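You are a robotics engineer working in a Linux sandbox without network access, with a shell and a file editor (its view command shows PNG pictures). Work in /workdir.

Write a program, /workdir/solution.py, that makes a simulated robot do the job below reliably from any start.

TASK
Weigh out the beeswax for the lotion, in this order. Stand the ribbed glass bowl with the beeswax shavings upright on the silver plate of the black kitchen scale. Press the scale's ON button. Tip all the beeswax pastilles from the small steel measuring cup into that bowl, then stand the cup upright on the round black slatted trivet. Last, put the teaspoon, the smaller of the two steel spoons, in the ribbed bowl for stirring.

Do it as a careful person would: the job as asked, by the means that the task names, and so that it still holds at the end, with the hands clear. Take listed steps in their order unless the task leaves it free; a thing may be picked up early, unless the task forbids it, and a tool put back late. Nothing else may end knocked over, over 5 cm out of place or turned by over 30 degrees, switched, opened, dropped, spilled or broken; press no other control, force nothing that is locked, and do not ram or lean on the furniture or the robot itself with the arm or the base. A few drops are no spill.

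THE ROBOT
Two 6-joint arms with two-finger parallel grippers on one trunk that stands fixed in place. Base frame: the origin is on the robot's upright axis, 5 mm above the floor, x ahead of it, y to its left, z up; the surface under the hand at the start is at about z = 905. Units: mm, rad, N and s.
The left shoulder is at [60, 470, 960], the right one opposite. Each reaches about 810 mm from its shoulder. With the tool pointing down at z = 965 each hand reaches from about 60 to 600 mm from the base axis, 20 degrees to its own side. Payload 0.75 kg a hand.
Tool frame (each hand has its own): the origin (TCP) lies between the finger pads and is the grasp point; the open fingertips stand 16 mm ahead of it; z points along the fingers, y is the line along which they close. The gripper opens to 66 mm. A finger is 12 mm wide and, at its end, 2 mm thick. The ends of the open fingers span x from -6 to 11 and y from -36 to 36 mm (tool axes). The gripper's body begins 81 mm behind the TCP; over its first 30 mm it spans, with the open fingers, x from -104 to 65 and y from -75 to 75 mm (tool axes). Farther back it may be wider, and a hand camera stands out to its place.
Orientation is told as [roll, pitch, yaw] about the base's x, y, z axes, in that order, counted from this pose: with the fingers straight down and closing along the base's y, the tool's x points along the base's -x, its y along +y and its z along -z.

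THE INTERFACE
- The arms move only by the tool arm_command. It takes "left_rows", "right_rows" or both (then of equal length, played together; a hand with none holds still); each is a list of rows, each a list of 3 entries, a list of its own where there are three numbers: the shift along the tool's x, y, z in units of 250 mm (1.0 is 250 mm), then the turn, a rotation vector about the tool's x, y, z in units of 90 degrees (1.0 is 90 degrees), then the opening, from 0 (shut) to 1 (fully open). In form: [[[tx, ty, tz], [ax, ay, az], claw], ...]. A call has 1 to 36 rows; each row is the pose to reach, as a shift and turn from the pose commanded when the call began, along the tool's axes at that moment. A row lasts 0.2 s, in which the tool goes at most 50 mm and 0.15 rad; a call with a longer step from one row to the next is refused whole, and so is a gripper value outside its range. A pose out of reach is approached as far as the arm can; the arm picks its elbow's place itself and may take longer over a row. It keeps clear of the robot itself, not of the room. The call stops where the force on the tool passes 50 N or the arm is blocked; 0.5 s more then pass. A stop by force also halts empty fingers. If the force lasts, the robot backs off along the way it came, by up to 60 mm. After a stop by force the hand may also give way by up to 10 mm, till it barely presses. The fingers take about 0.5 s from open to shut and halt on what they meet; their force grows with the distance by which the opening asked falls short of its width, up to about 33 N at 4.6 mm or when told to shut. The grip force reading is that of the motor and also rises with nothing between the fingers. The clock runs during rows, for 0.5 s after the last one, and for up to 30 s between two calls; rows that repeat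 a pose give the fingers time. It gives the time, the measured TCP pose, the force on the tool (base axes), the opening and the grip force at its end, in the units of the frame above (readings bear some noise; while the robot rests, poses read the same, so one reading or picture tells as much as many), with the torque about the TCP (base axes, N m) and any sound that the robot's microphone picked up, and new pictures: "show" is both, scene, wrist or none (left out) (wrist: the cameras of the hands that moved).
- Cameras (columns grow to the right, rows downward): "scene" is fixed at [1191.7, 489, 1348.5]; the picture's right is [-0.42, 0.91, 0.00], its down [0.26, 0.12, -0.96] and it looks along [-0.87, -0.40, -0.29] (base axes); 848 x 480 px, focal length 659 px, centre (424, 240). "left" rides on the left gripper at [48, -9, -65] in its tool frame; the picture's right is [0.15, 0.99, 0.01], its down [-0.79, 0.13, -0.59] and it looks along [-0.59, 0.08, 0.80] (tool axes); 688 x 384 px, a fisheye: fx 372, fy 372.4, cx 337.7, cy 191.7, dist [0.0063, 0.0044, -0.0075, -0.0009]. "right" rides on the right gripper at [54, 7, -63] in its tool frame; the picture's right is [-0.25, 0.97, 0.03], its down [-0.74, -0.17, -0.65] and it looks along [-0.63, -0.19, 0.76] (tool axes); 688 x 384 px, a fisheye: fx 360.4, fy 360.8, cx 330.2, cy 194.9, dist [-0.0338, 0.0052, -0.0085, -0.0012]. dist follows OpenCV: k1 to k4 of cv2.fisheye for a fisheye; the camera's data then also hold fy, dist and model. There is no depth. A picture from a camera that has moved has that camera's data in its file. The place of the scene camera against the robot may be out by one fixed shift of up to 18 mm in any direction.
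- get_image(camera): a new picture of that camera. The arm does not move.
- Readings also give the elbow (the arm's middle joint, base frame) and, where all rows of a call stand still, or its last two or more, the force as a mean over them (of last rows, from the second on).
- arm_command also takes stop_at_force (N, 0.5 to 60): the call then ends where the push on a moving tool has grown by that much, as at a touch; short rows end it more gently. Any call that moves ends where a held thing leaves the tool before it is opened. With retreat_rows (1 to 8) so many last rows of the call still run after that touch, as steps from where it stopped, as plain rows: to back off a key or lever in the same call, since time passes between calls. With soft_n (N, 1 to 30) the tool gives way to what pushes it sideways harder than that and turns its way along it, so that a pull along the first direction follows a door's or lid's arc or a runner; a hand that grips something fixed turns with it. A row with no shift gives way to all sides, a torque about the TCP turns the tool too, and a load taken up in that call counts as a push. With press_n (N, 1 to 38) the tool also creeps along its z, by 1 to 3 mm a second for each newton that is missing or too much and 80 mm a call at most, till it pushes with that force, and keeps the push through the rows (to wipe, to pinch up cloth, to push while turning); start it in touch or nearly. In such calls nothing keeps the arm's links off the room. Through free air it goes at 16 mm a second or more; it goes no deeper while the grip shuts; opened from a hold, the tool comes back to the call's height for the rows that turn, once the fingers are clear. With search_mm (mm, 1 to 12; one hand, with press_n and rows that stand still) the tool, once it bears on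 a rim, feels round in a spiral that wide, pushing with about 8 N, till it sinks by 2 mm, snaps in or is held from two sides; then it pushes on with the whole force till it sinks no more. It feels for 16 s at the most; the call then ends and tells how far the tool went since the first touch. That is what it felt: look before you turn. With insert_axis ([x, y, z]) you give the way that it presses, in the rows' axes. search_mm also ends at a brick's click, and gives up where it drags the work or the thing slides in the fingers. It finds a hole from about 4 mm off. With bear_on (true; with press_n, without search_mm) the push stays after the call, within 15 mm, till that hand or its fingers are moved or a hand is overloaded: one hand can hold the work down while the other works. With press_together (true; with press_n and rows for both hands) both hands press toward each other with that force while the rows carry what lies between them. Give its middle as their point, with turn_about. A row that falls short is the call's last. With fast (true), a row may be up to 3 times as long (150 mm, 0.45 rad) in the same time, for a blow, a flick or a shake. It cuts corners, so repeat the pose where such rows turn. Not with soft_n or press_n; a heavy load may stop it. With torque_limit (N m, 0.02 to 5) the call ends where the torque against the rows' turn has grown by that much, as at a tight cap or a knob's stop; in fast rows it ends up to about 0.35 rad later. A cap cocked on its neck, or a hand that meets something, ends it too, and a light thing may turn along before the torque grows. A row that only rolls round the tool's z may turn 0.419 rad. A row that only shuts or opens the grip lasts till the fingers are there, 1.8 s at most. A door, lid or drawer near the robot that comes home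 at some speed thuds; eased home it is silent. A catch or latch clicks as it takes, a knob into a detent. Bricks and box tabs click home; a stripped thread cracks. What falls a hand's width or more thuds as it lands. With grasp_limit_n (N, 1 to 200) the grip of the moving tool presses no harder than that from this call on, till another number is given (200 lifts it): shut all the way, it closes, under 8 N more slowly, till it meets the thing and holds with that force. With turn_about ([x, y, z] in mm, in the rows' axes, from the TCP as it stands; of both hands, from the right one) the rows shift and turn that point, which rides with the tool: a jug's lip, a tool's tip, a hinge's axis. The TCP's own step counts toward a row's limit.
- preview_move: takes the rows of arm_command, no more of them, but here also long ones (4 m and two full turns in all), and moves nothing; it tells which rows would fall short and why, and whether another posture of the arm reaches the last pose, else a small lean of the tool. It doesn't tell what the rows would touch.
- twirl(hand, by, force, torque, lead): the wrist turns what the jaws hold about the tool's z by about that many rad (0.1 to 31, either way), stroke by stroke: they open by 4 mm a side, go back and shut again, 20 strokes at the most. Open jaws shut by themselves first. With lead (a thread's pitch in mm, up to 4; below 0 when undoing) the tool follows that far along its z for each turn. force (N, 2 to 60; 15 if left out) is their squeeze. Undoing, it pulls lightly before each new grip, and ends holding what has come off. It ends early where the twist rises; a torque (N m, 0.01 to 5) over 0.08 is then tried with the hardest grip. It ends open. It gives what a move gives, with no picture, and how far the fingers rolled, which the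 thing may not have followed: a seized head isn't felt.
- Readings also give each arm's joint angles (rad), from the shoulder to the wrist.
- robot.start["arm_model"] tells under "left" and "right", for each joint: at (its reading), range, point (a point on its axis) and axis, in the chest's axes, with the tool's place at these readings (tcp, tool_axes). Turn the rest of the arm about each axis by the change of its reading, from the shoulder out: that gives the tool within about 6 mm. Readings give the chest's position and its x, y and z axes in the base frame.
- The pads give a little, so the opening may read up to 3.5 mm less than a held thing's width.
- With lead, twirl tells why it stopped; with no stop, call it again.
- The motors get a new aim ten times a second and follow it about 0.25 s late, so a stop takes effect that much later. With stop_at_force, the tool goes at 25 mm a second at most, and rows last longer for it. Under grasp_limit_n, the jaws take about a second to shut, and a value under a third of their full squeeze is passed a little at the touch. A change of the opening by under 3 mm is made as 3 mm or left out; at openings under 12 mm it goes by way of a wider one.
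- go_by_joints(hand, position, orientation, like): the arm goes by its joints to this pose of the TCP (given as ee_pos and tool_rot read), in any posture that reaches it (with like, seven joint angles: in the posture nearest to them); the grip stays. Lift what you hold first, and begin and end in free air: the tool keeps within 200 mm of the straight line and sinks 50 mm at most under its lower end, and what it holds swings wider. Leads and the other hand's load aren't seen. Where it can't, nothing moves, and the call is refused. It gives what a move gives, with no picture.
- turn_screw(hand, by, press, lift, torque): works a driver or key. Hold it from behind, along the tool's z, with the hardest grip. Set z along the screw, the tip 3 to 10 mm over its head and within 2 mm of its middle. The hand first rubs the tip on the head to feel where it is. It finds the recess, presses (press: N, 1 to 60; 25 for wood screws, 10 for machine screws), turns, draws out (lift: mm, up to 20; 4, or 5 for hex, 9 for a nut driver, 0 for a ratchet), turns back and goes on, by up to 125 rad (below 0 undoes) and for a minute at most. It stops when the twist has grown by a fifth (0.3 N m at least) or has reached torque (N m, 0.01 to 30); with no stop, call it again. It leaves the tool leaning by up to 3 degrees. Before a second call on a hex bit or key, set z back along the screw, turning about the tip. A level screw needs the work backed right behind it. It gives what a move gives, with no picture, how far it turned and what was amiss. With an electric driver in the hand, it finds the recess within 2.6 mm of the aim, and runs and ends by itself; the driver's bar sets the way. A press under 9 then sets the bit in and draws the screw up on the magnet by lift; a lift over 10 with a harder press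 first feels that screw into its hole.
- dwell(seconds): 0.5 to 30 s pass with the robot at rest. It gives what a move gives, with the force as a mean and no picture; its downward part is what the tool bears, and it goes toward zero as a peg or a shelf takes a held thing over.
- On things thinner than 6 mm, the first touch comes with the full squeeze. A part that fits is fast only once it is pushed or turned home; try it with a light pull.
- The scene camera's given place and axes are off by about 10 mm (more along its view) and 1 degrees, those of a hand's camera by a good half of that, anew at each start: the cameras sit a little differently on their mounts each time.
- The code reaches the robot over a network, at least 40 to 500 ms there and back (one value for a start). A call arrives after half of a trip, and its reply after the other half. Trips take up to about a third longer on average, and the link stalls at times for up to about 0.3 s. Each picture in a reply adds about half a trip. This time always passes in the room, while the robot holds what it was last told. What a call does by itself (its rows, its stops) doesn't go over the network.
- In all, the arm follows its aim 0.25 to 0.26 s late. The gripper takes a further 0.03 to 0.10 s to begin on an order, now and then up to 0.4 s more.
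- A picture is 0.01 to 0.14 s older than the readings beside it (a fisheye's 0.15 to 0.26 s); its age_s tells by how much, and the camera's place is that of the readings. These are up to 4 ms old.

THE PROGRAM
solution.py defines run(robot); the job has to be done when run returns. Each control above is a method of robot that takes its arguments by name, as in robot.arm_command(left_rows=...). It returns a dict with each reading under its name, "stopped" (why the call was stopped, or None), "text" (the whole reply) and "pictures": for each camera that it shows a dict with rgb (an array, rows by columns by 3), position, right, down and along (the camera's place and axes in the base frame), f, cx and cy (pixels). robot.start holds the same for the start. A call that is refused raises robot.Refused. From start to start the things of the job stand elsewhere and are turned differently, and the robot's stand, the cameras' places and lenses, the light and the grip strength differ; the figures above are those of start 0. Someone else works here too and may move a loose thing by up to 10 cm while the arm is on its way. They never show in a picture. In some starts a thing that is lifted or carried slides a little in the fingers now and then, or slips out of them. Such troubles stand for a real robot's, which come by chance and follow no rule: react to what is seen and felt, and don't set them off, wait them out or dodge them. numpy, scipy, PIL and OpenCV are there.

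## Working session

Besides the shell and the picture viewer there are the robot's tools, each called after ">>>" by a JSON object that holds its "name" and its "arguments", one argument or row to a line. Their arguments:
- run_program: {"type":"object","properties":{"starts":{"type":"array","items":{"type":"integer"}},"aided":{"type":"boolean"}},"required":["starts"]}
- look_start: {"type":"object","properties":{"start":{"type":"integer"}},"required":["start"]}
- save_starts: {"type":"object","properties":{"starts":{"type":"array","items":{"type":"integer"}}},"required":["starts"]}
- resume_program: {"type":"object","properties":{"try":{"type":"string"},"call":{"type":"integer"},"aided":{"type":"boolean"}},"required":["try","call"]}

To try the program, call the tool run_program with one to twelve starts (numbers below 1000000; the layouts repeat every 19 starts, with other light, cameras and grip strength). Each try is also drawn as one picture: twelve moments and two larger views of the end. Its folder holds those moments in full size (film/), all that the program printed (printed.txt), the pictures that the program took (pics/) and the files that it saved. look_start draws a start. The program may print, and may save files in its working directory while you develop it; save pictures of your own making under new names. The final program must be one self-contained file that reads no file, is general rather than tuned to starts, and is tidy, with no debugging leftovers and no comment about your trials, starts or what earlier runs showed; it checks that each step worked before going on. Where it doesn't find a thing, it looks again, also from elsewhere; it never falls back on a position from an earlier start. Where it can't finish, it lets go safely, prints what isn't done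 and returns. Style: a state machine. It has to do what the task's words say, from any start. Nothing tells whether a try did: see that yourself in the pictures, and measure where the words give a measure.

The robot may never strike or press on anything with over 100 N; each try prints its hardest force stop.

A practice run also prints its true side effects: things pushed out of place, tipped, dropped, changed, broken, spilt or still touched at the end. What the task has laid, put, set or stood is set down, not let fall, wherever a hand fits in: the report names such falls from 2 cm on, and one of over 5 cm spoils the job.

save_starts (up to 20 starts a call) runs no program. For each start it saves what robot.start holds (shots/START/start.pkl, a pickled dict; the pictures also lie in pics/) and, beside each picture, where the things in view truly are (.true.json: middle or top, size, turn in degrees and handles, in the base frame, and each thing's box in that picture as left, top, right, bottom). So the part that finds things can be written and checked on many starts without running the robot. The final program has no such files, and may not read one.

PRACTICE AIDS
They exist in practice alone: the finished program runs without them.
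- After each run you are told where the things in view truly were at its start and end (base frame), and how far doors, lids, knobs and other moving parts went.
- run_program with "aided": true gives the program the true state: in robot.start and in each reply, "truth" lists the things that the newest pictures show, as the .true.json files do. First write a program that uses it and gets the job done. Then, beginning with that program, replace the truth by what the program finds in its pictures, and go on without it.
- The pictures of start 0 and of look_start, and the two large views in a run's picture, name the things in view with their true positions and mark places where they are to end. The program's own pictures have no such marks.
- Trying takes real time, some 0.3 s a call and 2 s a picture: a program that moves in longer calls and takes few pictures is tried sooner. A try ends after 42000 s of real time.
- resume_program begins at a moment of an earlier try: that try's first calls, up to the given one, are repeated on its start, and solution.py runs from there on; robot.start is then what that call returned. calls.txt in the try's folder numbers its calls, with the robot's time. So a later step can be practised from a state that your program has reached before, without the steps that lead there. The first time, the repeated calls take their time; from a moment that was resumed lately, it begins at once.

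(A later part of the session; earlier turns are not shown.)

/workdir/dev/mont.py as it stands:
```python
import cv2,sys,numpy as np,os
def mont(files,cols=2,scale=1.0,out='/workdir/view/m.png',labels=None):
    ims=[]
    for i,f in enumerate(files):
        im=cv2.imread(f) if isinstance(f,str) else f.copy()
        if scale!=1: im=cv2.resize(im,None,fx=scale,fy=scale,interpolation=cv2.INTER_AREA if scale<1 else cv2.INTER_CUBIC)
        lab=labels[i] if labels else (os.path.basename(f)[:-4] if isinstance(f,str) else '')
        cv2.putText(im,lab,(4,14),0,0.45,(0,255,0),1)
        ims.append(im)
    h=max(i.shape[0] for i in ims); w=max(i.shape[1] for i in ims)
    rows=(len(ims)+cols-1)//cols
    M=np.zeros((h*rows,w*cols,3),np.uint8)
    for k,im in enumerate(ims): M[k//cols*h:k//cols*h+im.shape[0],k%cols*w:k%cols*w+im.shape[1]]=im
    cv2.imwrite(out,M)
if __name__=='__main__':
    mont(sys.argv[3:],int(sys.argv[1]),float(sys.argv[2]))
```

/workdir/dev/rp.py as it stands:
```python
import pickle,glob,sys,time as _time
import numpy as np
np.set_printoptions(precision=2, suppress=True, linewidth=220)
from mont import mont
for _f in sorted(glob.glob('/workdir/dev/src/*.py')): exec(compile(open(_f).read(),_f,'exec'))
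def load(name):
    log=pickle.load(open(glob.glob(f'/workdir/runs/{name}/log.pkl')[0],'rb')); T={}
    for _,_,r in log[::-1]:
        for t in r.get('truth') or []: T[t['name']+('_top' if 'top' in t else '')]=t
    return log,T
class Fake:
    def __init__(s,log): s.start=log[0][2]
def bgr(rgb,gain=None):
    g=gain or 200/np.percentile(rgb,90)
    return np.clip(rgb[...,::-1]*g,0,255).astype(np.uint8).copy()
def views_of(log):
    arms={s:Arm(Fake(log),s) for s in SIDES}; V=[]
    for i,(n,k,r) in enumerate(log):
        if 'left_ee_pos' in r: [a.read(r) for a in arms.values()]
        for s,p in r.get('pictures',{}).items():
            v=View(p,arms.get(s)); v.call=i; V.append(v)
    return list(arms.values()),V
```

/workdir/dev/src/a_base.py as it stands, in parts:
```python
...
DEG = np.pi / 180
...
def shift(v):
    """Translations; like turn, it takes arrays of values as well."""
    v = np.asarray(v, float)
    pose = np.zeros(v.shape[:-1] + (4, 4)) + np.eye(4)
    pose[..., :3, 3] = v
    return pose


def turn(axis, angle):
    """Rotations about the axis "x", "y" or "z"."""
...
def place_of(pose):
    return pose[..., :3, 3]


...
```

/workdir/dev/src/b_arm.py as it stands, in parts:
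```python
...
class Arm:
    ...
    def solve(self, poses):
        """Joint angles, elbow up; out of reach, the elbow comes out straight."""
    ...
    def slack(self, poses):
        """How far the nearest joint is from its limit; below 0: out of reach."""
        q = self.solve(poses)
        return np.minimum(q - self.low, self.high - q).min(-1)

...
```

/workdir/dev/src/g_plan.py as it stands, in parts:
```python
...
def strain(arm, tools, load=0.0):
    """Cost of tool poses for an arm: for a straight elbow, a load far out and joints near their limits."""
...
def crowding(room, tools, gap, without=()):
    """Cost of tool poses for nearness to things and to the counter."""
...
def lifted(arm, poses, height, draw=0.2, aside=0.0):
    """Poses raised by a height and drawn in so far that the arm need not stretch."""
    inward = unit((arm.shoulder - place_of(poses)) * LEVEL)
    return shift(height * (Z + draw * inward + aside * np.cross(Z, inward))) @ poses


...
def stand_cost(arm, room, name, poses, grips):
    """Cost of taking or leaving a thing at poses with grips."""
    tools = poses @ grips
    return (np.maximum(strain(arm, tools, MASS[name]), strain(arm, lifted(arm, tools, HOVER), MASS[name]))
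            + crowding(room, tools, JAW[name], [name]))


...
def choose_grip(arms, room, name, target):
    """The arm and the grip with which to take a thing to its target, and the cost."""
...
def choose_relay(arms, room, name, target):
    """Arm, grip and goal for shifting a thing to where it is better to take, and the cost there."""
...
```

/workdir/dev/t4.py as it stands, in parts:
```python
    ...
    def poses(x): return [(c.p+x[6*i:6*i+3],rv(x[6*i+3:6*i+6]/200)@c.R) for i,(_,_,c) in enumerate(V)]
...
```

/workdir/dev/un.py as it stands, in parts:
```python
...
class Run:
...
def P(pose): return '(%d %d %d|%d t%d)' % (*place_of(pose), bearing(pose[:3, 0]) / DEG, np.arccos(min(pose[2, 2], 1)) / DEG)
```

View /workdir/view/m.png

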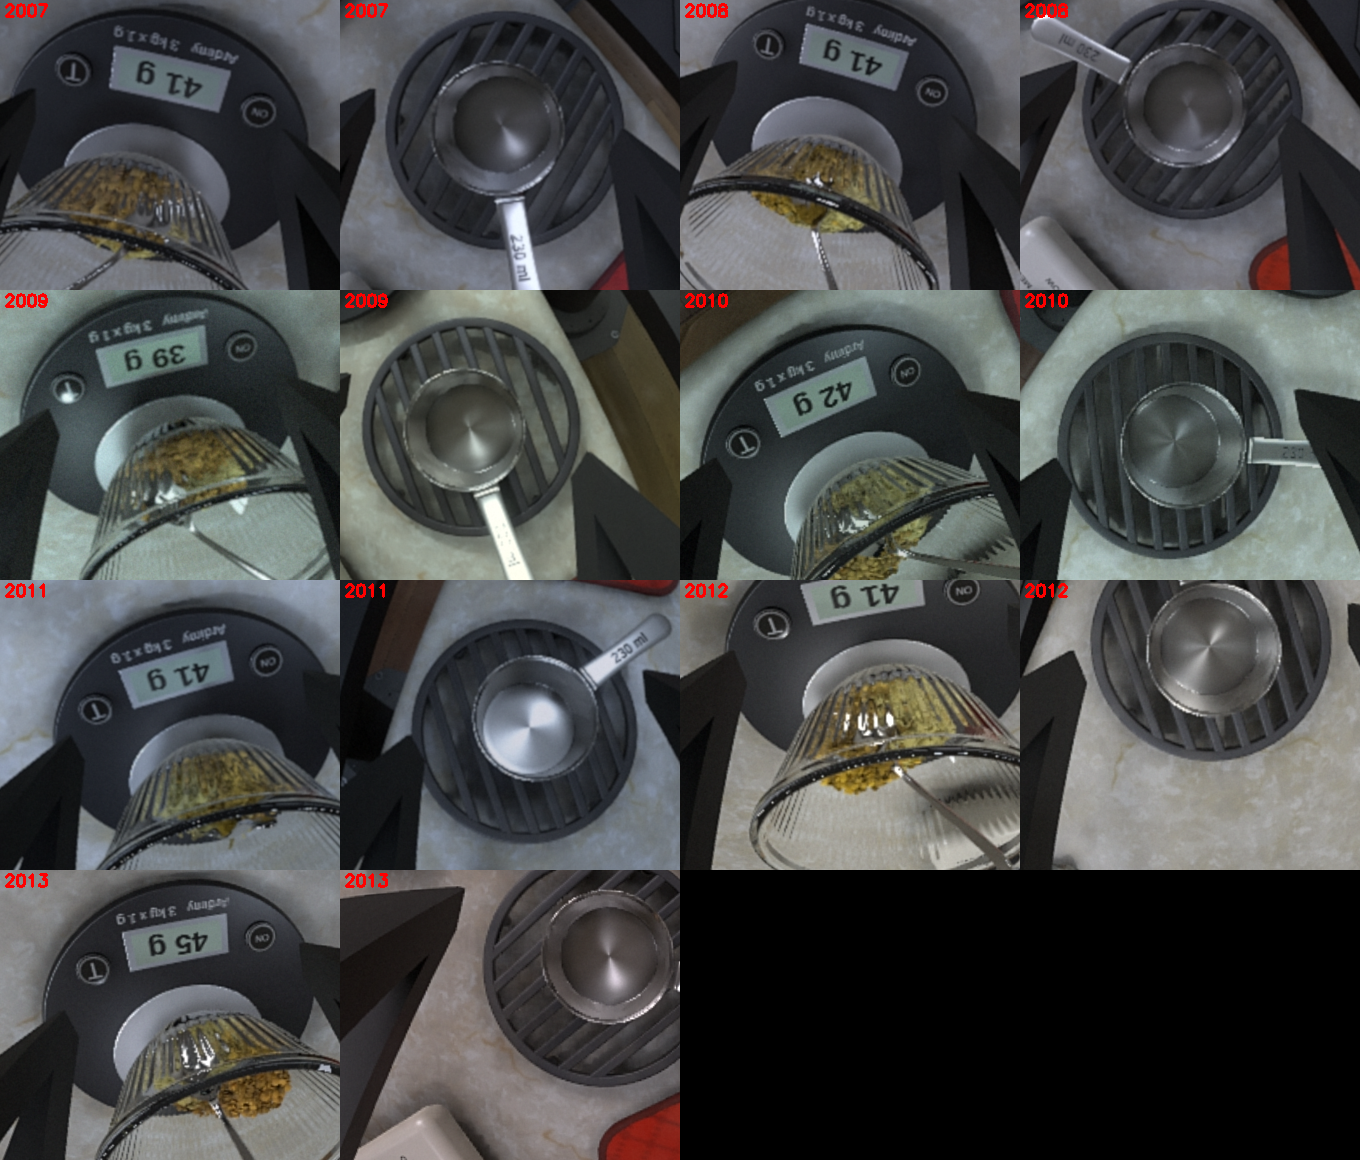

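>>> {"name": "run_program", "arguments": {
  "starts": [2014,2015,2016,2017,2018,2019,2020]
}}

```text
start 2014: the program ran to its end; ended at 577 s after 295 calls; force stops 0; side effects: none; picture: runs/029_start2014/film.png
truly, at the start (base frame, mm): ribbed glass bowl middle [513.0, -118.0, 950.0], turned -86.0 degrees; scale plate top [456.0, 38.0, 924.0], turned -101.0 degrees; scale power button middle [393.0, 98.0, 924.0], slid to -0.0 (shut 0.0, open 2.0); measuring cup middle [672.0, 136.0, 931.0], turned 80.0 degrees; trivet top [379.0, 246.0, 923.0], turned 101.0 degrees; teaspoon middle [367.0, -95.0, 912.0], turned 10.0 degrees; pot holder middle [382.0, 483.0, 911.0], turned -111.0 degrees; spoon middle [423.0, -598.0, 914.0], turned 110.0 degrees; tea tree bottle cap middle [463.0, -327.0, 965.0], turned -95.0 degrees; lavender bottle cap middle [462.0, -286.0, 965.0], turned -67.0 degrees; trivet middle [379.0, 246.0, 914.0], turned 101.0 degrees; lavender oil bottle middle [462.0, -286.0, 936.0], turned -67.0 degrees; hot plate dial middle [577.0, 376.0, 972.0], turned to 0.0 degrees (shut 0.0, open 165.0); timer dial middle [540.0, -640.0, 952.0], turned to 0.0 degrees (shut 0.0, open 355.0); coconut oil bowl middle [412.0, -209.0, 939.0], turned -86.0 degrees; coconut oil lump middle [436.0, -217.0, 917.0]
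truly, at the end (base frame, mm): ribbed glass bowl middle [455.0, 41.0, 969.0], turned -54.0 degrees; scale plate top [456.0, 38.0, 924.0], turned -101.0 degrees; scale power button middle [393.0, 98.0, 924.0], slid to -0.0 (shut 0.0, open 2.0); measuring cup middle [349.0, 270.0, 949.0], turned 146.0 degrees; trivet top [379.0, 246.0, 923.0], turned 101.0 degrees; teaspoon middle [462.0, 58.0, 977.0], turned -109.0 degrees; pot holder middle [382.0, 483.0, 911.0], turned -111.0 degrees; tea tree bottle cap middle [463.0, -327.0, 965.0], turned -95.0 degrees; spoon middle [423.0, -598.0, 914.0], turned 110.0 degrees; lavender bottle cap middle [462.0, -286.0, 965.0], turned -67.0 degrees; tea tree oil bottle middle [463.0, -327.0, 936.0], turned -95.0 degrees; lavender oil bottle middle [462.0, -286.0, 936.0], turned -67.0 degrees; trivet middle [379.0, 246.0, 914.0], turned 101.0 degrees; hot plate dial middle [577.0, 376.0, 972.0], turned to 0.0 degrees (shut 0.0, open 165.0); coconut oil bowl middle [412.0, -209.0, 939.0], turned -86.0 degrees; timer dial middle [540.0, -640.0, 952.0], turned to 0.0 degrees (shut 0.0, open 355.0)
truly, parts that move: scale power button slides from 0 (shut) to 2 (open) mm: -0 at the start, -0 to 1.5 on the way, -0 at the end; hot plate dial turns from 0 (shut) to 165 (open) degrees: 0 at the start, 0 to 0 on the way, 0 at the end; timer dial turns from 0 (shut) to 355 (open) degrees: 0 at the start, 0 to 0 on the way, 0 at the end; scale tare button slides from 0 (shut) to 2 (open) mm: -0 at the start, -0 to -0 on the way, -0 at the end; top island chest drawer slides from 0 (shut) to 475 (open) mm: 0 at the start, 0 to 0 on the way, 0 at the end
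The job is done.

start 2015: the program ran to its end; ended at 686 s after 367 calls; force stops 0; side effects: none; picture: runs/029_start2015/film.png
truly, at the start (base frame, mm): ribbed glass bowl middle [503.0, -168.0, 961.0], turned -87.0 degrees; scale plate top [449.0, 4.0, 936.0], turned -96.0 degrees; scale power button middle [381.0, 58.0, 935.0], slid to -0.0 (shut 0.0, open 2.0); measuring cup middle [615.0, 91.0, 942.0], turned -174.0 degrees; trivet top [359.0, 238.0, 934.0], turned 6.0 degrees; teaspoon middle [340.0, -131.0, 923.0], turned -168.0 degrees; tea tree bottle cap middle [432.0, -398.0, 977.0], turned -112.0 degrees; pot holder middle [378.0, 514.0, 922.0], turned -89.0 degrees; tea tree oil bottle middle [432.0, -398.0, 948.0], turned -112.0 degrees; lavender bottle cap middle [448.0, -334.0, 977.0], turned -68.0 degrees; lavender oil bottle middle [448.0, -334.0, 948.0], turned -68.0 degrees; spoon middle [406.0, -652.0, 925.0], turned 57.0 degrees; coconut oil bowl middle [400.0, -256.0, 950.0], turned -87.0 degrees; trivet middle [359.0, 238.0, 925.0], turned 6.0 degrees; coconut oil lump middle [423.0, -265.0, 929.0]; coconut oil lump middle [389.0, -244.0, 929.0]
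truly, at the end (base frame, mm): ribbed glass bowl middle [452.0, 9.0, 980.0], turned -50.0 degrees; scale plate top [450.0, 3.0, 936.0], turned -96.0 degrees; scale power button middle [381.0, 58.0, 935.0], slid to -0.0 (shut 0.0, open 2.0); measuring cup middle [352.0, 288.0, 960.0], turned 108.0 degrees; trivet top [359.0, 238.0, 934.0], turned 6.0 degrees; teaspoon middle [459.0, 27.0, 990.0], turned -103.0 degrees; tea tree bottle cap middle [432.0, -398.0, 977.0], turned -112.0 degrees; pot holder middle [378.0, 514.0, 922.0], turned -89.0 degrees; tea tree oil bottle middle [432.0, -398.0, 948.0], turned -112.0 degrees; lavender bottle cap middle [448.0, -334.0, 977.0], turned -68.0 degrees; lavender oil bottle middle [448.0, -334.0, 948.0], turned -68.0 degrees; spoon middle [406.0, -652.0, 925.0], turned 57.0 degrees; coconut oil bowl middle [400.0, -256.0, 950.0], turned -87.0 degrees; coconut oil lump middle [413.0, -281.0, 928.0]; trivet middle [359.0, 238.0, 925.0], turned 6.0 degrees; coconut oil lump middle [423.0, -265.0, 929.0]
truly, parts that move: scale power button slides from 0 (shut) to 2 (open) mm: -0 at the start, -0 to 1.5 on the way, -0 at the end; hot plate dial turns from 0 (shut) to 165 (open) degrees: 0 at the start, 0 to 0 on the way, 0 at the end; scale tare button slides from 0 (shut) to 2 (open) mm: -0 at the start, -0 to -0 on the way, -0 at the end; timer dial turns from 0 (shut) to 355 (open) degrees: 0 at the start, 0 to 0 on the way, 0 at the end; top island chest drawer slides from 0 (shut) to 475 (open) mm: 0 at the start, 0 to 0 on the way, 0 at the end
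TAKE_TEASPOON: the teaspoon is not where it was
The job is done.

start 2016: the program ran to its end; ended at 1046 s after 432 calls; force stops 0; side effects: none; picture: runs/029_start2016/film.png
truly, at the start (base frame, mm): ribbed glass bowl middle [491.0, -103.0, 965.0], turned -92.0 degrees; scale plate top [432.0, 312.0, 940.0], turned -104.0 degrees; scale power button middle [372.0, 376.0, 939.0], slid to -0.0 (shut 0.0, open 2.0); measuring cup middle [687.0, 162.0, 946.0], turned 86.0 degrees; trivet top [422.0, 71.0, 938.0], turned -178.0 degrees; teaspoon middle [352.0, -67.0, 927.0], turned 10.0 degrees; spoon middle [353.0, -577.0, 929.0], turned 61.0 degrees; tea tree bottle cap middle [417.0, -321.0, 981.0], turned -104.0 degrees; pot holder middle [434.0, 552.0, 926.0], turned -97.0 degrees; scale tare button middle [349.0, 285.0, 939.0], slid to -0.0 (shut 0.0, open 2.0); timer dial middle [463.0, -624.0, 968.0], turned to 0.0 degrees (shut 0.0, open 355.0); kitchen scale middle [411.0, 317.0, 930.0], turned -104.0 degrees; lavender bottle cap middle [423.0, -264.0, 981.0], turned -73.0 degrees; kitchen timer middle [463.0, -624.0, 937.0], turned -107.0 degrees; lavender oil bottle middle [423.0, -264.0, 952.0], turned -73.0 degrees; lotion jar lid middle [569.0, -528.0, 967.0], turned -86.0 degrees
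truly, at the end (base frame, mm): ribbed glass bowl middle [429.0, 306.0, 984.0], turned -76.0 degrees; scale plate top [432.0, 312.0, 940.0], turned -104.0 degrees; scale power button middle [372.0, 376.0, 939.0], slid to -0.0 (shut 0.0, open 2.0); measuring cup middle [409.0, 109.0, 964.0], turned 108.0 degrees; trivet top [422.0, 71.0, 938.0], turned -178.0 degrees; teaspoon middle [410.0, -105.0, 927.0], turned 9.0 degrees; tea tree bottle cap middle [417.0, -321.0, 981.0], turned -104.0 degrees; spoon middle [353.0, -577.0, 929.0], turned 61.0 degrees; pot holder middle [434.0, 552.0, 926.0], turned -97.0 degrees; tea tree oil bottle middle [417.0, -321.0, 952.0], turned -104.0 degrees; lavender bottle cap middle [423.0, -264.0, 981.0], turned -73.0 degrees; timer dial middle [463.0, -624.0, 968.0], turned to 0.0 degrees (shut 0.0, open 355.0); kitchen scale middle [411.0, 317.0, 930.0], turned -104.0 degrees; kitchen timer middle [463.0, -624.0, 937.0], turned -107.0 degrees; lavender oil bottle middle [423.0, -264.0, 952.0], turned -73.0 degrees; lotion jar lid middle [569.0, -528.0, 967.0], turned -86.0 degrees
truly, parts that move: scale power button slides from 0 (shut) to 2 (open) mm: -0 at the start, -0 to 1.5 on the way, -0 at the end; scale tare button slides from 0 (shut) to 2 (open) mm: -0 at the start, -0 to -0 on the way, -0 at the end; timer dial turns from 0 (shut) to 355 (open) degrees: 0 at the start, 0 to 0 on the way, 0 at the end; hot plate dial turns from 0 (shut) to 165 (open) degrees: 0 at the start, 0 to 0 on the way, 0 at the end; top island chest drawer slides from 0 (shut) to 475 (open) mm: 0 at the start, 0 to 0 on the way, 0 at the end
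TAKE_TEASPOON: the teaspoon is not where it was
TAKE_TEASPOON: the way is out of the right arm's reach
TAKE_TEASPOON: the right hand has not arrived where it was sent
TAKE_TEASPOON: the way is out of the right arm's reach
TAKE_TEASPOON: the way is out of the right arm's reach
TAKE_TEASPOON: the way is out of the right arm's reach
Not done: putting the teaspoon in the bowl

start 2017: the program ran to its end; ended at 627 s after 295 calls; force stops 0; side effects: none; picture: runs/029_start2017/film.png
truly, at the start (base frame, mm): ribbed glass bowl middle [456.0, -53.0, 947.0], turned -89.0 degrees; scale plate top [366.0, 319.0, 921.0], turned -103.0 degrees; scale power button middle [304.0, 381.0, 921.0], slid to -0.0 (shut 0.0, open 2.0); measuring cup middle [630.0, 30.0, 928.0], turned -103.0 degrees; trivet top [369.0, 106.0, 920.0], turned 8.0 degrees; teaspoon middle [308.0, -29.0, 909.0], turned 16.0 degrees; spoon middle [345.0, -544.0, 910.0], turned 38.0 degrees; tea tree bottle cap middle [353.0, -273.0, 962.0], turned -134.0 degrees; timer dial middle [457.0, -576.0, 949.0], turned to 0.0 degrees (shut 0.0, open 355.0); kitchen scale middle [344.0, 324.0, 911.0], turned -103.0 degrees; scale tare button middle [283.0, 290.0, 921.0], slid to -0.0 (shut 0.0, open 2.0); kitchen timer middle [457.0, -576.0, 919.0], turned -104.0 degrees; pot holder middle [347.0, 644.0, 908.0], turned -89.0 degrees; tea tree oil bottle middle [353.0, -273.0, 933.0], turned -134.0 degrees; hot plate dial middle [544.0, 437.0, 969.0], turned to 0.0 degrees (shut 0.0, open 165.0); lotion jar lid middle [551.0, -479.0, 949.0], turned -111.0 degrees
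truly, at the end (base frame, mm): ribbed glass bowl middle [368.0, 316.0, 966.0], turned -84.0 degrees; scale plate top [366.0, 319.0, 921.0], turned -103.0 degrees; measuring cup middle [328.0, 119.0, 946.0], turned 155.0 degrees; trivet top [369.0, 105.0, 920.0], turned 8.0 degrees; teaspoon middle [350.0, 313.0, 974.0], turned 8.0 degrees; spoon middle [345.0, -544.0, 910.0], turned 38.0 degrees; tea tree bottle cap middle [353.0, -273.0, 962.0], turned -134.0 degrees; timer dial middle [457.0, -576.0, 949.0], turned to 0.0 degrees (shut 0.0, open 355.0); kitchen scale middle [344.0, 324.0, 911.0], turned -103.0 degrees; kitchen timer middle [457.0, -576.0, 919.0], turned -104.0 degrees; tea tree oil bottle middle [353.0, -273.0, 933.0], turned -134.0 degrees; hot plate dial middle [544.0, 437.0, 969.0], turned to 0.0 degrees (shut 0.0, open 165.0); pot holder middle [347.0, 644.0, 908.0], turned -89.0 degrees; lotion jar lid middle [551.0, -479.0, 949.0], turned -111.0 degrees; lavender bottle cap middle [397.0, -218.0, 962.0], turned -70.0 degrees; lotion jar middle [551.0, -479.0, 927.0], turned -111.0 degrees
truly, parts that move: scale power button slides from 0 (shut) to 2 (open) mm: -0 at the start, -0 to 1.4 on the way, -0 at the end; timer dial turns from 0 (shut) to 355 (open) degrees: 0 at the start, 0 to 0 on the way, 0 at the end; scale tare button slides from 0 (shut) to 2 (open) mm: -0 at the start, -0 to -0 on the way, -0 at the end; hot plate dial turns from 0 (shut) to 165 (open) degrees: 0 at the start, 0 to 0 on the way, 0 at the end; left beater turns from 0 (shut) to 360 (open) degrees: 0 at the start, 0 to 0 on the way, 0 at the end; top island chest drawer slides from 0 (shut) to 475 (open) mm: 0 at the start, 0 to 0 on the way, 0 at the end
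The job is done.

start 2018: the program ran to its end; ended at 528 s after 259 calls; force stops 0; side effects: none; picture: runs/029_start2018/film.png
truly, at the start (base frame, mm): ribbed glass bowl middle [523.0, -1.0, 965.0], turned -86.0 degrees; scale plate top [401.0, 370.0, 939.0], turned -70.0 degrees; scale power button middle [315.0, 389.0, 939.0], slid to -0.0 (shut 0.0, open 2.0); measuring cup middle [670.0, 235.0, 946.0], turned -172.0 degrees; trivet top [433.0, 161.0, 938.0], turned 150.0 degrees; teaspoon middle [375.0, 21.0, 927.0], turned -159.0 degrees; kitchen scale middle [380.0, 363.0, 930.0], turned -70.0 degrees; spoon middle [435.0, -487.0, 929.0], turned 101.0 degrees; scale tare button middle [348.0, 301.0, 939.0], slid to -0.0 (shut 0.0, open 2.0); pot holder middle [401.0, 601.0, 926.0], turned -72.0 degrees; timer dial middle [550.0, -523.0, 968.0], turned to 0.0 degrees (shut 0.0, open 355.0); hot plate dial middle [587.0, 493.0, 987.0], turned to 0.0 degrees (shut 0.0, open 165.0); kitchen timer middle [550.0, -523.0, 937.0], turned -101.0 degrees; lavender bottle cap middle [444.0, -182.0, 981.0], turned -93.0 degrees; tea tree bottle cap middle [487.0, -203.0, 981.0], turned -83.0 degrees; lavender oil bottle middle [444.0, -182.0, 952.0], turned -93.0 degrees
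truly, at the end (base frame, mm): ribbed glass bowl middle [397.0, 368.0, 984.0], turned -84.0 degrees; scale plate top [401.0, 370.0, 939.0], turned -70.0 degrees; measuring cup middle [424.0, 200.0, 964.0], turned 103.0 degrees; trivet top [433.0, 161.0, 938.0], turned 150.0 degrees; teaspoon middle [389.0, 384.0, 993.0], turned -58.0 degrees; kitchen scale middle [380.0, 363.0, 930.0], turned -70.0 degrees; spoon middle [435.0, -487.0, 929.0], turned 101.0 degrees; scale tare button middle [348.0, 301.0, 939.0], slid to -0.0 (shut 0.0, open 2.0); pot holder middle [401.0, 601.0, 926.0], turned -72.0 degrees; timer dial middle [550.0, -523.0, 968.0], turned to 0.0 degrees (shut 0.0, open 355.0); hot plate dial middle [587.0, 493.0, 987.0], turned to 0.0 degrees (shut 0.0, open 165.0); kitchen timer middle [550.0, -523.0, 937.0], turned -101.0 degrees; lavender bottle cap middle [444.0, -182.0, 981.0], turned -93.0 degrees; tea tree bottle cap middle [487.0, -203.0, 981.0], turned -83.0 degrees; lavender oil bottle middle [444.0, -182.0, 952.0], turned -93.0 degrees; tea tree oil bottle middle [487.0, -203.0, 952.0], turned -83.0 degrees
truly, parts that move: scale power button slides from 0 (shut) to 2 (open) mm: -0 at the start, -0 to 1.5 on the way, -0 at the end; scale tare button slides from 0 (shut) to 2 (open) mm: -0 at the start, -0 to -0 on the way, -0 at the end; timer dial turns from 0 (shut) to 355 (open) degrees: 0 at the start, 0 to 0 on the way, 0 at the end; hot plate dial turns from 0 (shut) to 165 (open) degrees: 0 at the start, 0 to 0 on the way, 0 at the end
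The job is done.

start 2019: the program ran to its end; ended at 572 s after 297 calls; force stops 0; side effects: none; picture: runs/029_start2019/film.png
truly, at the start (base frame, mm): ribbed glass bowl middle [527.0, -332.0, 955.0], turned -89.0 degrees; scale plate top [479.0, -152.0, 930.0], turned -90.0 degrees; scale power button middle [405.0, -105.0, 930.0], slid to -0.0 (shut 0.0, open 2.0); measuring cup middle [699.0, -247.0, 936.0], turned -121.0 degrees; trivet top [411.0, 83.0, 928.0], turned 154.0 degrees; teaspoon middle [383.0, -311.0, 917.0], turned 14.0 degrees; tea tree bottle cap middle [447.0, -542.0, 971.0], turned -61.0 degrees; lavender bottle cap middle [465.0, -496.0, 971.0], turned -71.0 degrees; coconut oil bowl middle [421.0, -416.0, 945.0], turned -89.0 degrees; coconut oil lump middle [405.0, -436.0, 921.0]; coconut oil lump middle [410.0, -404.0, 923.0]; coconut oil lump middle [433.0, -442.0, 922.0]; tea tree oil bottle middle [447.0, -542.0, 942.0], turned -61.0 degrees; lavender oil bottle middle [465.0, -496.0, 942.0], turned -71.0 degrees; coconut oil lump middle [443.0, -426.0, 923.0]; pot holder middle [440.0, 366.0, 916.0], turned -87.0 degrees
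truly, at the end (base frame, mm): ribbed glass bowl middle [481.0, -150.0, 975.0], turned -86.0 degrees; scale plate top [479.0, -152.0, 930.0], turned -90.0 degrees; scale power button middle [405.0, -105.0, 930.0], slid to -0.0 (shut 0.0, open 2.0); measuring cup middle [401.0, 37.0, 954.0], turned -96.0 degrees; trivet top [411.0, 83.0, 928.0], turned 154.0 degrees; teaspoon middle [480.0, -134.0, 986.0], turned -88.0 degrees; tea tree bottle cap middle [447.0, -542.0, 971.0], turned -61.0 degrees; lavender bottle cap middle [465.0, -496.0, 971.0], turned -71.0 degrees; coconut oil bowl middle [421.0, -416.0, 945.0], turned -89.0 degrees; coconut oil lump middle [405.0, -436.0, 921.0]; coconut oil lump middle [410.0, -404.0, 923.0]; coconut oil lump middle [433.0, -442.0, 922.0]; tea tree oil bottle middle [447.0, -542.0, 942.0], turned -61.0 degrees; lavender oil bottle middle [465.0, -496.0, 942.0], turned -71.0 degrees; coconut oil lump middle [443.0, -426.0, 923.0]; pot holder middle [440.0, 366.0, 916.0], turned -87.0 degrees
truly, parts that move: scale power button slides from 0 (shut) to 2 (open) mm: -0 at the start, -0 to 1.5 on the way, -0 at the end; hot plate dial turns from 0 (shut) to 165 (open) degrees: 0 at the start, 0 to 0 on the way, 0 at the end; timer dial turns from 0 (shut) to 355 (open) degrees: 0 at the start, 0 to 0 on the way, 0 at the end; scale tare button slides from 0 (shut) to 2 (open) mm: -0 at the start, -0 to -0 on the way, -0 at the end; top island chest drawer slides from 0 (shut) to 475 (open) mm: 0 at the start, 0 to 0 on the way, 0 at the end
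The job is done.

start 2020: the program ran to its end; ended at 665 s after 300 calls; force stops 0; side effects: none; picture: runs/029_start2020/film.png
truly, at the start (base frame, mm): ribbed glass bowl middle [478.0, -56.0, 949.0], turned -86.0 degrees; scale plate top [392.0, 349.0, 924.0], turned -100.0 degrees; scale power button middle [328.0, 409.0, 923.0], slid to -0.0 (shut 0.0, open 2.0); measuring cup middle [641.0, 78.0, 930.0], turned 143.0 degrees; trivet top [376.0, 143.0, 922.0], turned 39.0 degrees; teaspoon middle [333.0, -32.0, 911.0], turned 9.0 degrees; spoon middle [395.0, -542.0, 913.0], turned 41.0 degrees; kitchen scale middle [370.0, 353.0, 914.0], turned -100.0 degrees; scale tare button middle [311.0, 316.0, 923.0], slid to -0.0 (shut 0.0, open 2.0); pot holder middle [350.0, 614.0, 910.0], turned -85.0 degrees; tea tree bottle cap middle [441.0, -294.0, 965.0], turned -117.0 degrees; lavender bottle cap middle [388.0, -260.0, 965.0], turned -49.0 degrees; hot plate dial middle [541.0, 438.0, 971.0], turned to 0.0 degrees (shut 0.0, open 165.0); timer dial middle [506.0, -578.0, 952.0], turned to 0.0 degrees (shut 0.0, open 355.0); tea tree oil bottle middle [441.0, -294.0, 936.0], turned -117.0 degrees; lavender oil bottle middle [388.0, -260.0, 936.0], turned -49.0 degrees
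truly, at the end (base frame, mm): ribbed glass bowl middle [387.0, 344.0, 968.0], turned -87.0 degrees; scale plate top [392.0, 349.0, 924.0], turned -100.0 degrees; scale power button middle [328.0, 409.0, 923.0], slid to -0.0 (shut 0.0, open 2.0); measuring cup middle [368.0, 184.0, 948.0], turned 98.0 degrees; trivet top [376.0, 143.0, 922.0], turned 39.0 degrees; teaspoon middle [404.0, 336.0, 977.0], turned 147.0 degrees; spoon middle [395.0, -542.0, 913.0], turned 41.0 degrees; scale tare button middle [311.0, 316.0, 923.0], slid to -0.0 (shut 0.0, open 2.0); kitchen scale middle [371.0, 353.0, 914.0], turned -100.0 degrees; tea tree bottle cap middle [441.0, -294.0, 965.0], turned -117.0 degrees; lavender bottle cap middle [388.0, -260.0, 965.0], turned -49.0 degrees; pot holder middle [350.0, 614.0, 910.0], turned -85.0 degrees; hot plate dial middle [541.0, 438.0, 971.0], turned to 0.0 degrees (shut 0.0, open 165.0); timer dial middle [506.0, -578.0, 952.0], turned to 0.0 degrees (shut 0.0, open 355.0); tea tree oil bottle middle [441.0, -294.0, 936.0], turned -117.0 degrees; lavender oil bottle middle [388.0, -260.0, 936.0], turned -49.0 degrees
truly, parts that move: scale power button slides from 0 (shut) to 2 (open) mm: -0 at the start, -0 to 1.5 on the way, -0 at the end; scale tare button slides from 0 (shut) to 2 (open) mm: -0 at the start, -0 to -0 on the way, -0 at the end; hot plate dial turns from 0 (shut) to 165 (open) degrees: 0 at the start, 0 to 0 on the way, 0 at the end; timer dial turns from 0 (shut) to 355 (open) degrees: 0 at the start, 0 to 0 on the way, 0 at the end
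The job is done.
```

```bash
cd /workdir; cp solution.py dev/final_v1.py; sed -n 235,330p runs/029_start2016/calls.txt | cut -c1-170 | head -100; ls runs/029_start2016/pics | grep png | tail -40 | tr '\n' ' '
```

```text
235 532.0 s get_image
236 534.9 s arm_command
237 536.0 s arm_command
238 537.0 s arm_command
239 538.7 s arm_command
240 540.4 s arm_command
241 542.5 s arm_command
242 543.6 s arm_command
243 544.0 s get_image
244 548.9 s arm_command
245 550.0 s arm_command
246 555.1 s arm_command
247 556.9 s arm_command
248 557.9 s arm_command
249 558.3 s get_image
250 559.1 s get_image
251 568.0 s arm_command
252 576.1 s arm_command
253 577.8 s arm_command
254 578.9 s arm_command
255 579.3 s get_image
256 582.1 s arm_command
257 583.1 s arm_command
258 584.2 s arm_command
259 588.0 s arm_command
260 591.1 s arm_command
261 592.2 s arm_command
262 592.6 s get_image
263 593.3 s get_image
264 596.0 s arm_command
265 597.1 s arm_command
266 598.2 s arm_command
267 599.3 s arm_command
268 601.0 s arm_command
269 602.5 s arm_command
270 604.0 s arm_command
271 605.5 s arm_command
272 606.7 s arm_command
273 608.4 s arm_command
274 611.0 s arm_command
275 616.8 s arm_command
276 618.7 s arm_command
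277 619.1 s get_image
278 622.5 s arm_command
279 623.6 s arm_command
280 624.0 s get_image
281 628.0 s arm_command
282 629.1 s arm_command
283 629.4 s get_image
284 630.6 s get_image
285 639.6 s arm_command
286 640.7 s arm_command
287 641.0 s get_image
288 651.0 s arm_command
289 652.1 s arm_command
290 652.5 s get_image
291 653.7 s get_image
292 661.6 s arm_command
293 662.7 s arm_command
294 663.1 s get_image
295 665.6 s arm_command
296 669.4 s arm_command
297 670.5 s arm_command
298 671.6 s arm_command
299 673.3 s arm_command
300 674.4 s arm_command
301 674.8 s get_image
302 677.6 s arm_command
303 678.7 s arm_command
304 679.8 s arm_command
305 681.5 s arm_command
306 683.2 s arm_command
307 685.3 s arm_command
308 686.4 s arm_command
309 686.8 s get_image
310 691.1 s arm_command
311 696.1 s arm_command
312 697.6 s arm_command
313 698.7 s arm_command
314 699.0 s get_image
315 699.8 s get_image
316 708.7 s arm_command
317 716.8 s arm_command
318 718.5 s arm_command
319 719.6 s arm_command
320 720.0 s get_image
321 722.8 s arm_command
322 727.3 s arm_command
323 730.4 s arm_command
324 731.5 s arm_command
325 731.9 s get_image
326 732.6 s get_image
327 735.0 s arm_command
328 736.1 s arm_command
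329 737.2 s arm_command
330 738.3 s arm_command
280_left.png 286_left.png 287_scene.png 292_left.png 300_left.png 301_scene.png 315_left.png 318_left.png 322_left.png 323_scene.png 326_left.png 329_left.png 330_scene.png 333_left.png 340_left.png 348_left.png 354_left.png 355_scene.png 360_left.png 365_left.png 366_scene.png 380_left.png 383_left.png 386_left.png 390_left.png 391_scene.png 394_left.png 401_left.png 404_left.png 407_left.png 410_left.png 416_right.png 424_left.png 429_right.png 443_left.png 448_right.png 456_left.png 461_right.png 468_left.png 474_right.png 
```

View /workdir/runs/029_start2016/film.png

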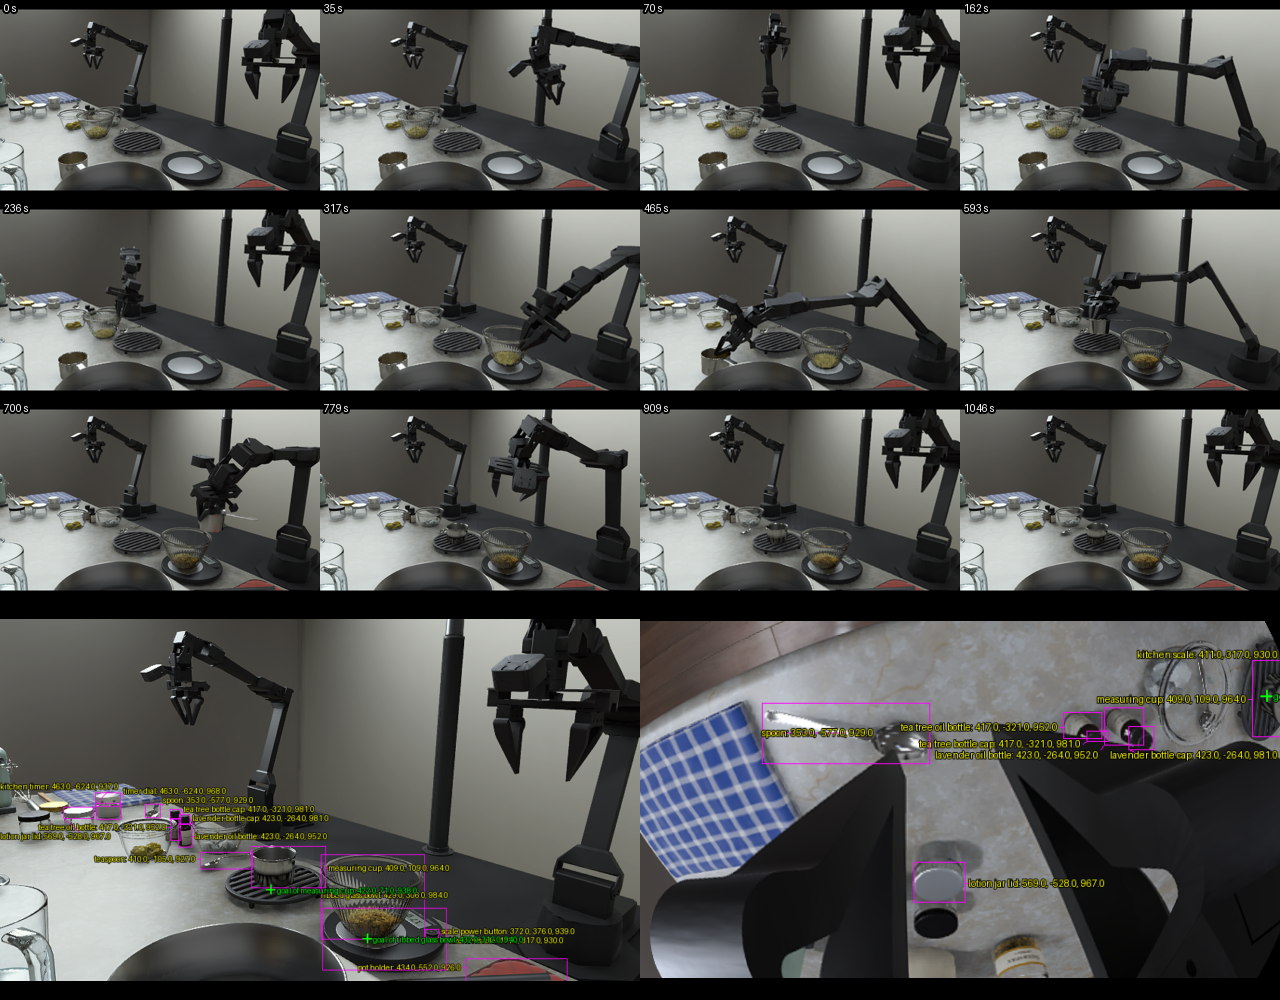

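```bash
cd /workdir && cat dev/un.py dev/r9.py; ls runs | grep -E 'start(2|21|40|59|78)$'; python - <<'E'
import cv2,numpy as np
d='/workdir/runs/029_start2016/pics/'
fs=['315_left','318_left','380_left','383_left','410_left','416_right']
ims=[cv2.putText(cv2.imread(d+f+'.png'),f,(4,16),0,0.55,(0,0,255),2) for f in fs]
cv2.imwrite('/workdir/view/m.png',np.vstack([np.hstack(ims[i:i+2]) for i in (0,2,4)]))
E
```

```text
from rp import *
import time
class Run:
    def __init__(s,name):
        d=sorted(glob.glob(f'/workdir/runs/*{name}' if '_' in name else f'/workdir/runs/*_start{name}'))[-1]
        s.log=pickle.load(open(d+'/log.pkl','rb')); s.R=R=pickle.load(open(d+'/room.pkl','rb')); s.text=open(d+'/log.txt').read()
        s.arms={x:Arm(Fake(s.log),x) for x in SIDES}
        for a,c in zip(s.arms.values(),R['cal']): a.offset,a.flex,a.mount=c
        g=Ground.__new__(Ground); g.counter,g.to_edge,g.to_things=R['counter'],2.5*(distance_transform_edt(R['inside'])-distance_transform_edt(~R['inside'])+6),R['distance']; g.plan=Plan.__new__(Plan); g.plan.corner=R['corner']
        s.room=Room(R['counter'],dict(R['poses']),R['others'],g); s.z=R['counter']
    def view(s,i,load=0):
        n,k,r=s.log[i]; a=s.arms.get(k['camera'])
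        if a: a.read(next(x for _,_,x in s.log[i::-1] if 'left_ee_pos' in x)); a.load=load
        return View(r['pictures'][k['camera']],a)
def P(pose): return '(%d %d %d|%d t%d)' % (*place_of(pose), bearing(pose[:3, 0]) / DEG, np.arccos(min(pose[2, 2], 1)) / DEG)
from un import *
for name in sys.argv[1:]:
    r=Run(name); room=r.room; arms=list(r.arms.values()); room.poses['bowl']=room.poses['scale'].copy(); room.poses['cup']=room.poses['trivet']; n='teaspoon'
    arm,grip,c=choose_grip(arms,room,n,'bowl'); t=room.poses[n]@grip
    print(name,P(room.poses[n]),P(room.poses['bowl']),arm.side,'c%.1f'%c,'z',t[:3,2],'strain',strain(arm,t),'crowd',crowding(room,t,28,[n]),'body',room.clearance(carry(t,GRIPPER),[n]),room.ground.clearance(carry(t,hand_points(28))),onward_cost(arm,room,n,'bowl',grip))
    arm.goal=arm.solve(lifted(arm,t,22)); arm.goal-=arm.joint_error(arm.weight_torques(arm.goal))
    tools,c=inland_options(arm,room,n,grip); shapes=carry(tools@inverse(grip),SHAPES[n]); e=room.ground.inland(shapes[:,-1])
    for lo in (-50,50,90):
        k=np.where(e>lo,c,1e9).argmin(); print('  ',place_of(tools[k,-1]-tools[k,0]).round(),'c%.1f e%d'%(c[k],e[k]),open_space(room,n,shapes[k])[::2].round(),crowding(room,tools[k],6,[n])[::2].round(1),strain(arm,tools[k,-1]).round(1))
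006_start2
007_start2
008_start2
015_start21
018_start21
020_start21
022_start40
```

View /workdir/view/m.png

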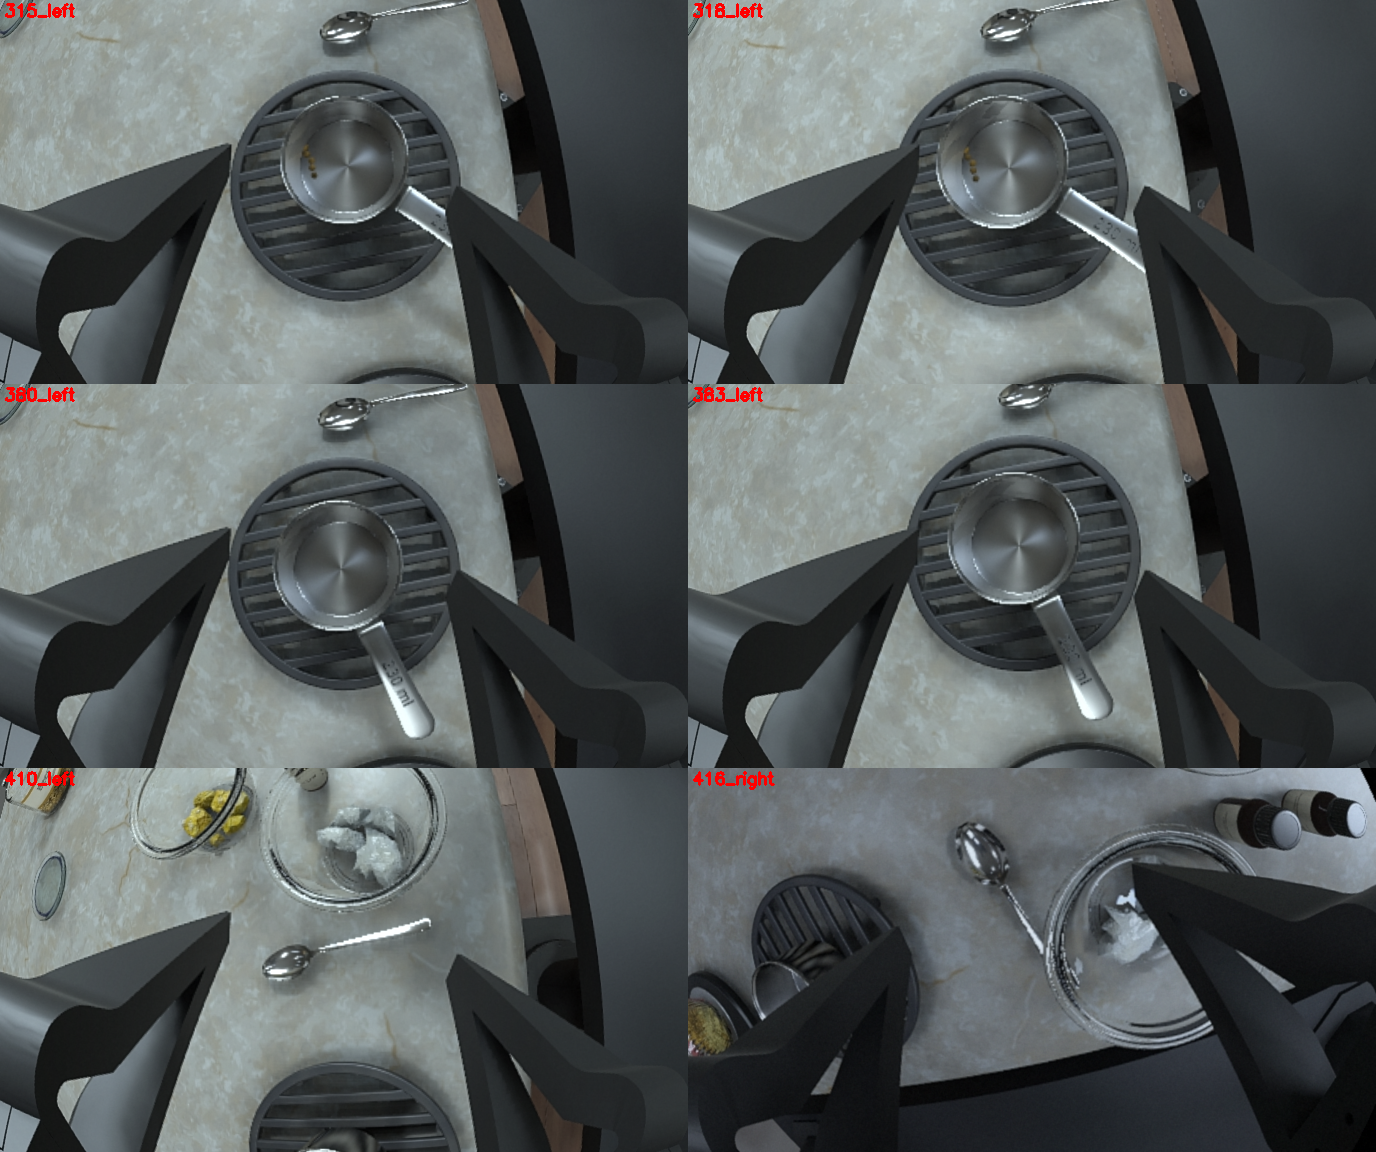

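```bash
cd /workdir/dev && cat rp.py && cat > r20.py <<'E'
from un import *
r=Run('022_start40'); room=r.room; arms=list(r.arms.values()); n='teaspoon'
print([P(p) for _,p in room.others],P(room.poses[n]))
room.poses['bowl']=room.poses['scale'].copy(); room.poses['cup']=shift(place_of(room.poses['trivet']))@turn('z',108*DEG)
room.poses[n]=shift([58,-38,0])@room.poses[n]
arm,grip,c=choose_grip(arms,room,n,'bowl'); print(arm and arm.side,c)
if arm: t=room.poses[n]@grip; print(t[:3,2],strain(arm,t),crowding(room,t,28,[n]))
arm,grip,spot,c=choose_relay(arms,room,n,'bowl'); t=room.poses[n]@grip
print(arm.side,P(spot),c,t[:3,2],stand_cost(arm,room,n,room.poses[n],grip))
for p in (lifted(arm,t@shift(-60*Z),12),lifted(arm,t,45),lifted(arm,t,36),t): print(arm.solve(p),arm.slack(p))
print(arm.low,arm.high)
E
python r20.py; tail -62 ../runs/029_start2016/calls.txt | awk '{printf "%s:%s:%s ", $1,$2,substr($4,1,3)}'
```

```text
import pickle,glob,sys,time as _time
import numpy as np
np.set_printoptions(precision=2, suppress=True, linewidth=220)
from mont import mont
for _f in sorted(glob.glob('/workdir/dev/src/*.py')): exec(compile(open(_f).read(),_f,'exec'))
def load(name):
    log=pickle.load(open(glob.glob(f'/workdir/runs/{name}/log.pkl')[0],'rb')); T={}
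    for _,_,r in log[::-1]:
        for t in r.get('truth') or []: T[t['name']+('_top' if 'top' in t else '')]=t
    return log,T
class Fake:
    def __init__(s,log): s.start=log[0][2]
def bgr(rgb,gain=None):
    g=gain or 200/np.percentile(rgb,90)
    return np.clip(rgb[...,::-1]*g,0,255).astype(np.uint8).copy()
def views_of(log):
    arms={s:Arm(Fake(log),s) for s in SIDES}; V=[]
    for i,(n,k,r) in enumerate(log):
        if 'left_ee_pos' in r: [a.read(r) for a in arms.values()]
        for s,p in r.get('pictures',{}).items():
            v=View(p,arms.get(s)); v.call=i; V.append(v)
    return list(arms.values()),V
['(527 -254 922|2 t0)', '(389 -186 921|1 t0)'] (358 -67 922|8 t0)
left 16.709598561452903
[ 0.67 -0.16 -0.72] 2.1602660178333655 6.364207896830471
right (388 -57 921|-21 t0) 8.431738708511515 [-0.16 -0.13 -0.98] 11.90710345585675
[ 0.79  0.96  0.2   0.03  2.19 -2.48] -0.30000000000000004
[ 0.79  0.73  0.72  0.02  1.9  -2.49] 0.22299644357854764
[ 0.79  0.73  0.74  0.02  1.87 -2.49] 0.2441062417695471
[ 0.79  0.76  0.8   0.02  1.78 -2.49] 0.3061850467493231
[-3.05 -1.82  0.5  -3.05  0.15 -3.05] [3.05 1.22 3.11 3.05 2.2  3.05]
371:835.1:arm 372:836.8:arm 373:839.1:arm 374:839.5:get 375:841.8:arm 376:846.5:arm 377:855.2:arm 378:857.7:arm 379:863.0:arm 380:864.1:arm 381:864.5:get 382:872.0:arm 383:880.2:arm 384:881.9:arm 385:884.2:arm 386:884.6:get 387:886.9:arm 388:891.6:arm 389:893.0:arm 390:894.0:arm 391:895.1:arm 392:896.4:arm 393:899.3:arm 394:900.5:go_ 395:908.6:arm 396:909.9:arm 397:915.2:arm 398:916.3:arm 399:916.7:get 400:924.2:arm 401:932.3:arm 402:934.0:arm 403:936.7:arm 404:937.1:get 405:939.4:arm 406:944.2:arm 407:952.8:arm 408:955.3:arm 409:960.6:arm 410:961.7:arm 411:962.1:get 412:969.5:arm 413:977.7:arm 414:979.4:arm 415:982.2:arm 416:982.5:get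 417:984.9:arm 418:989.9:arm 419:998.6:arm 420:1001.5:arm 421:1006.8:arm 422:1007.9:arm 423:1008.3:get 424:1015.7:arm 425:1023.8:arm 426:1025.5:arm 427:1027.8:arm 428:1028.2:get 429:1030.6:arm 430:1035.5:arm 431:1043.7:arm 432:1046.1:arm 
```

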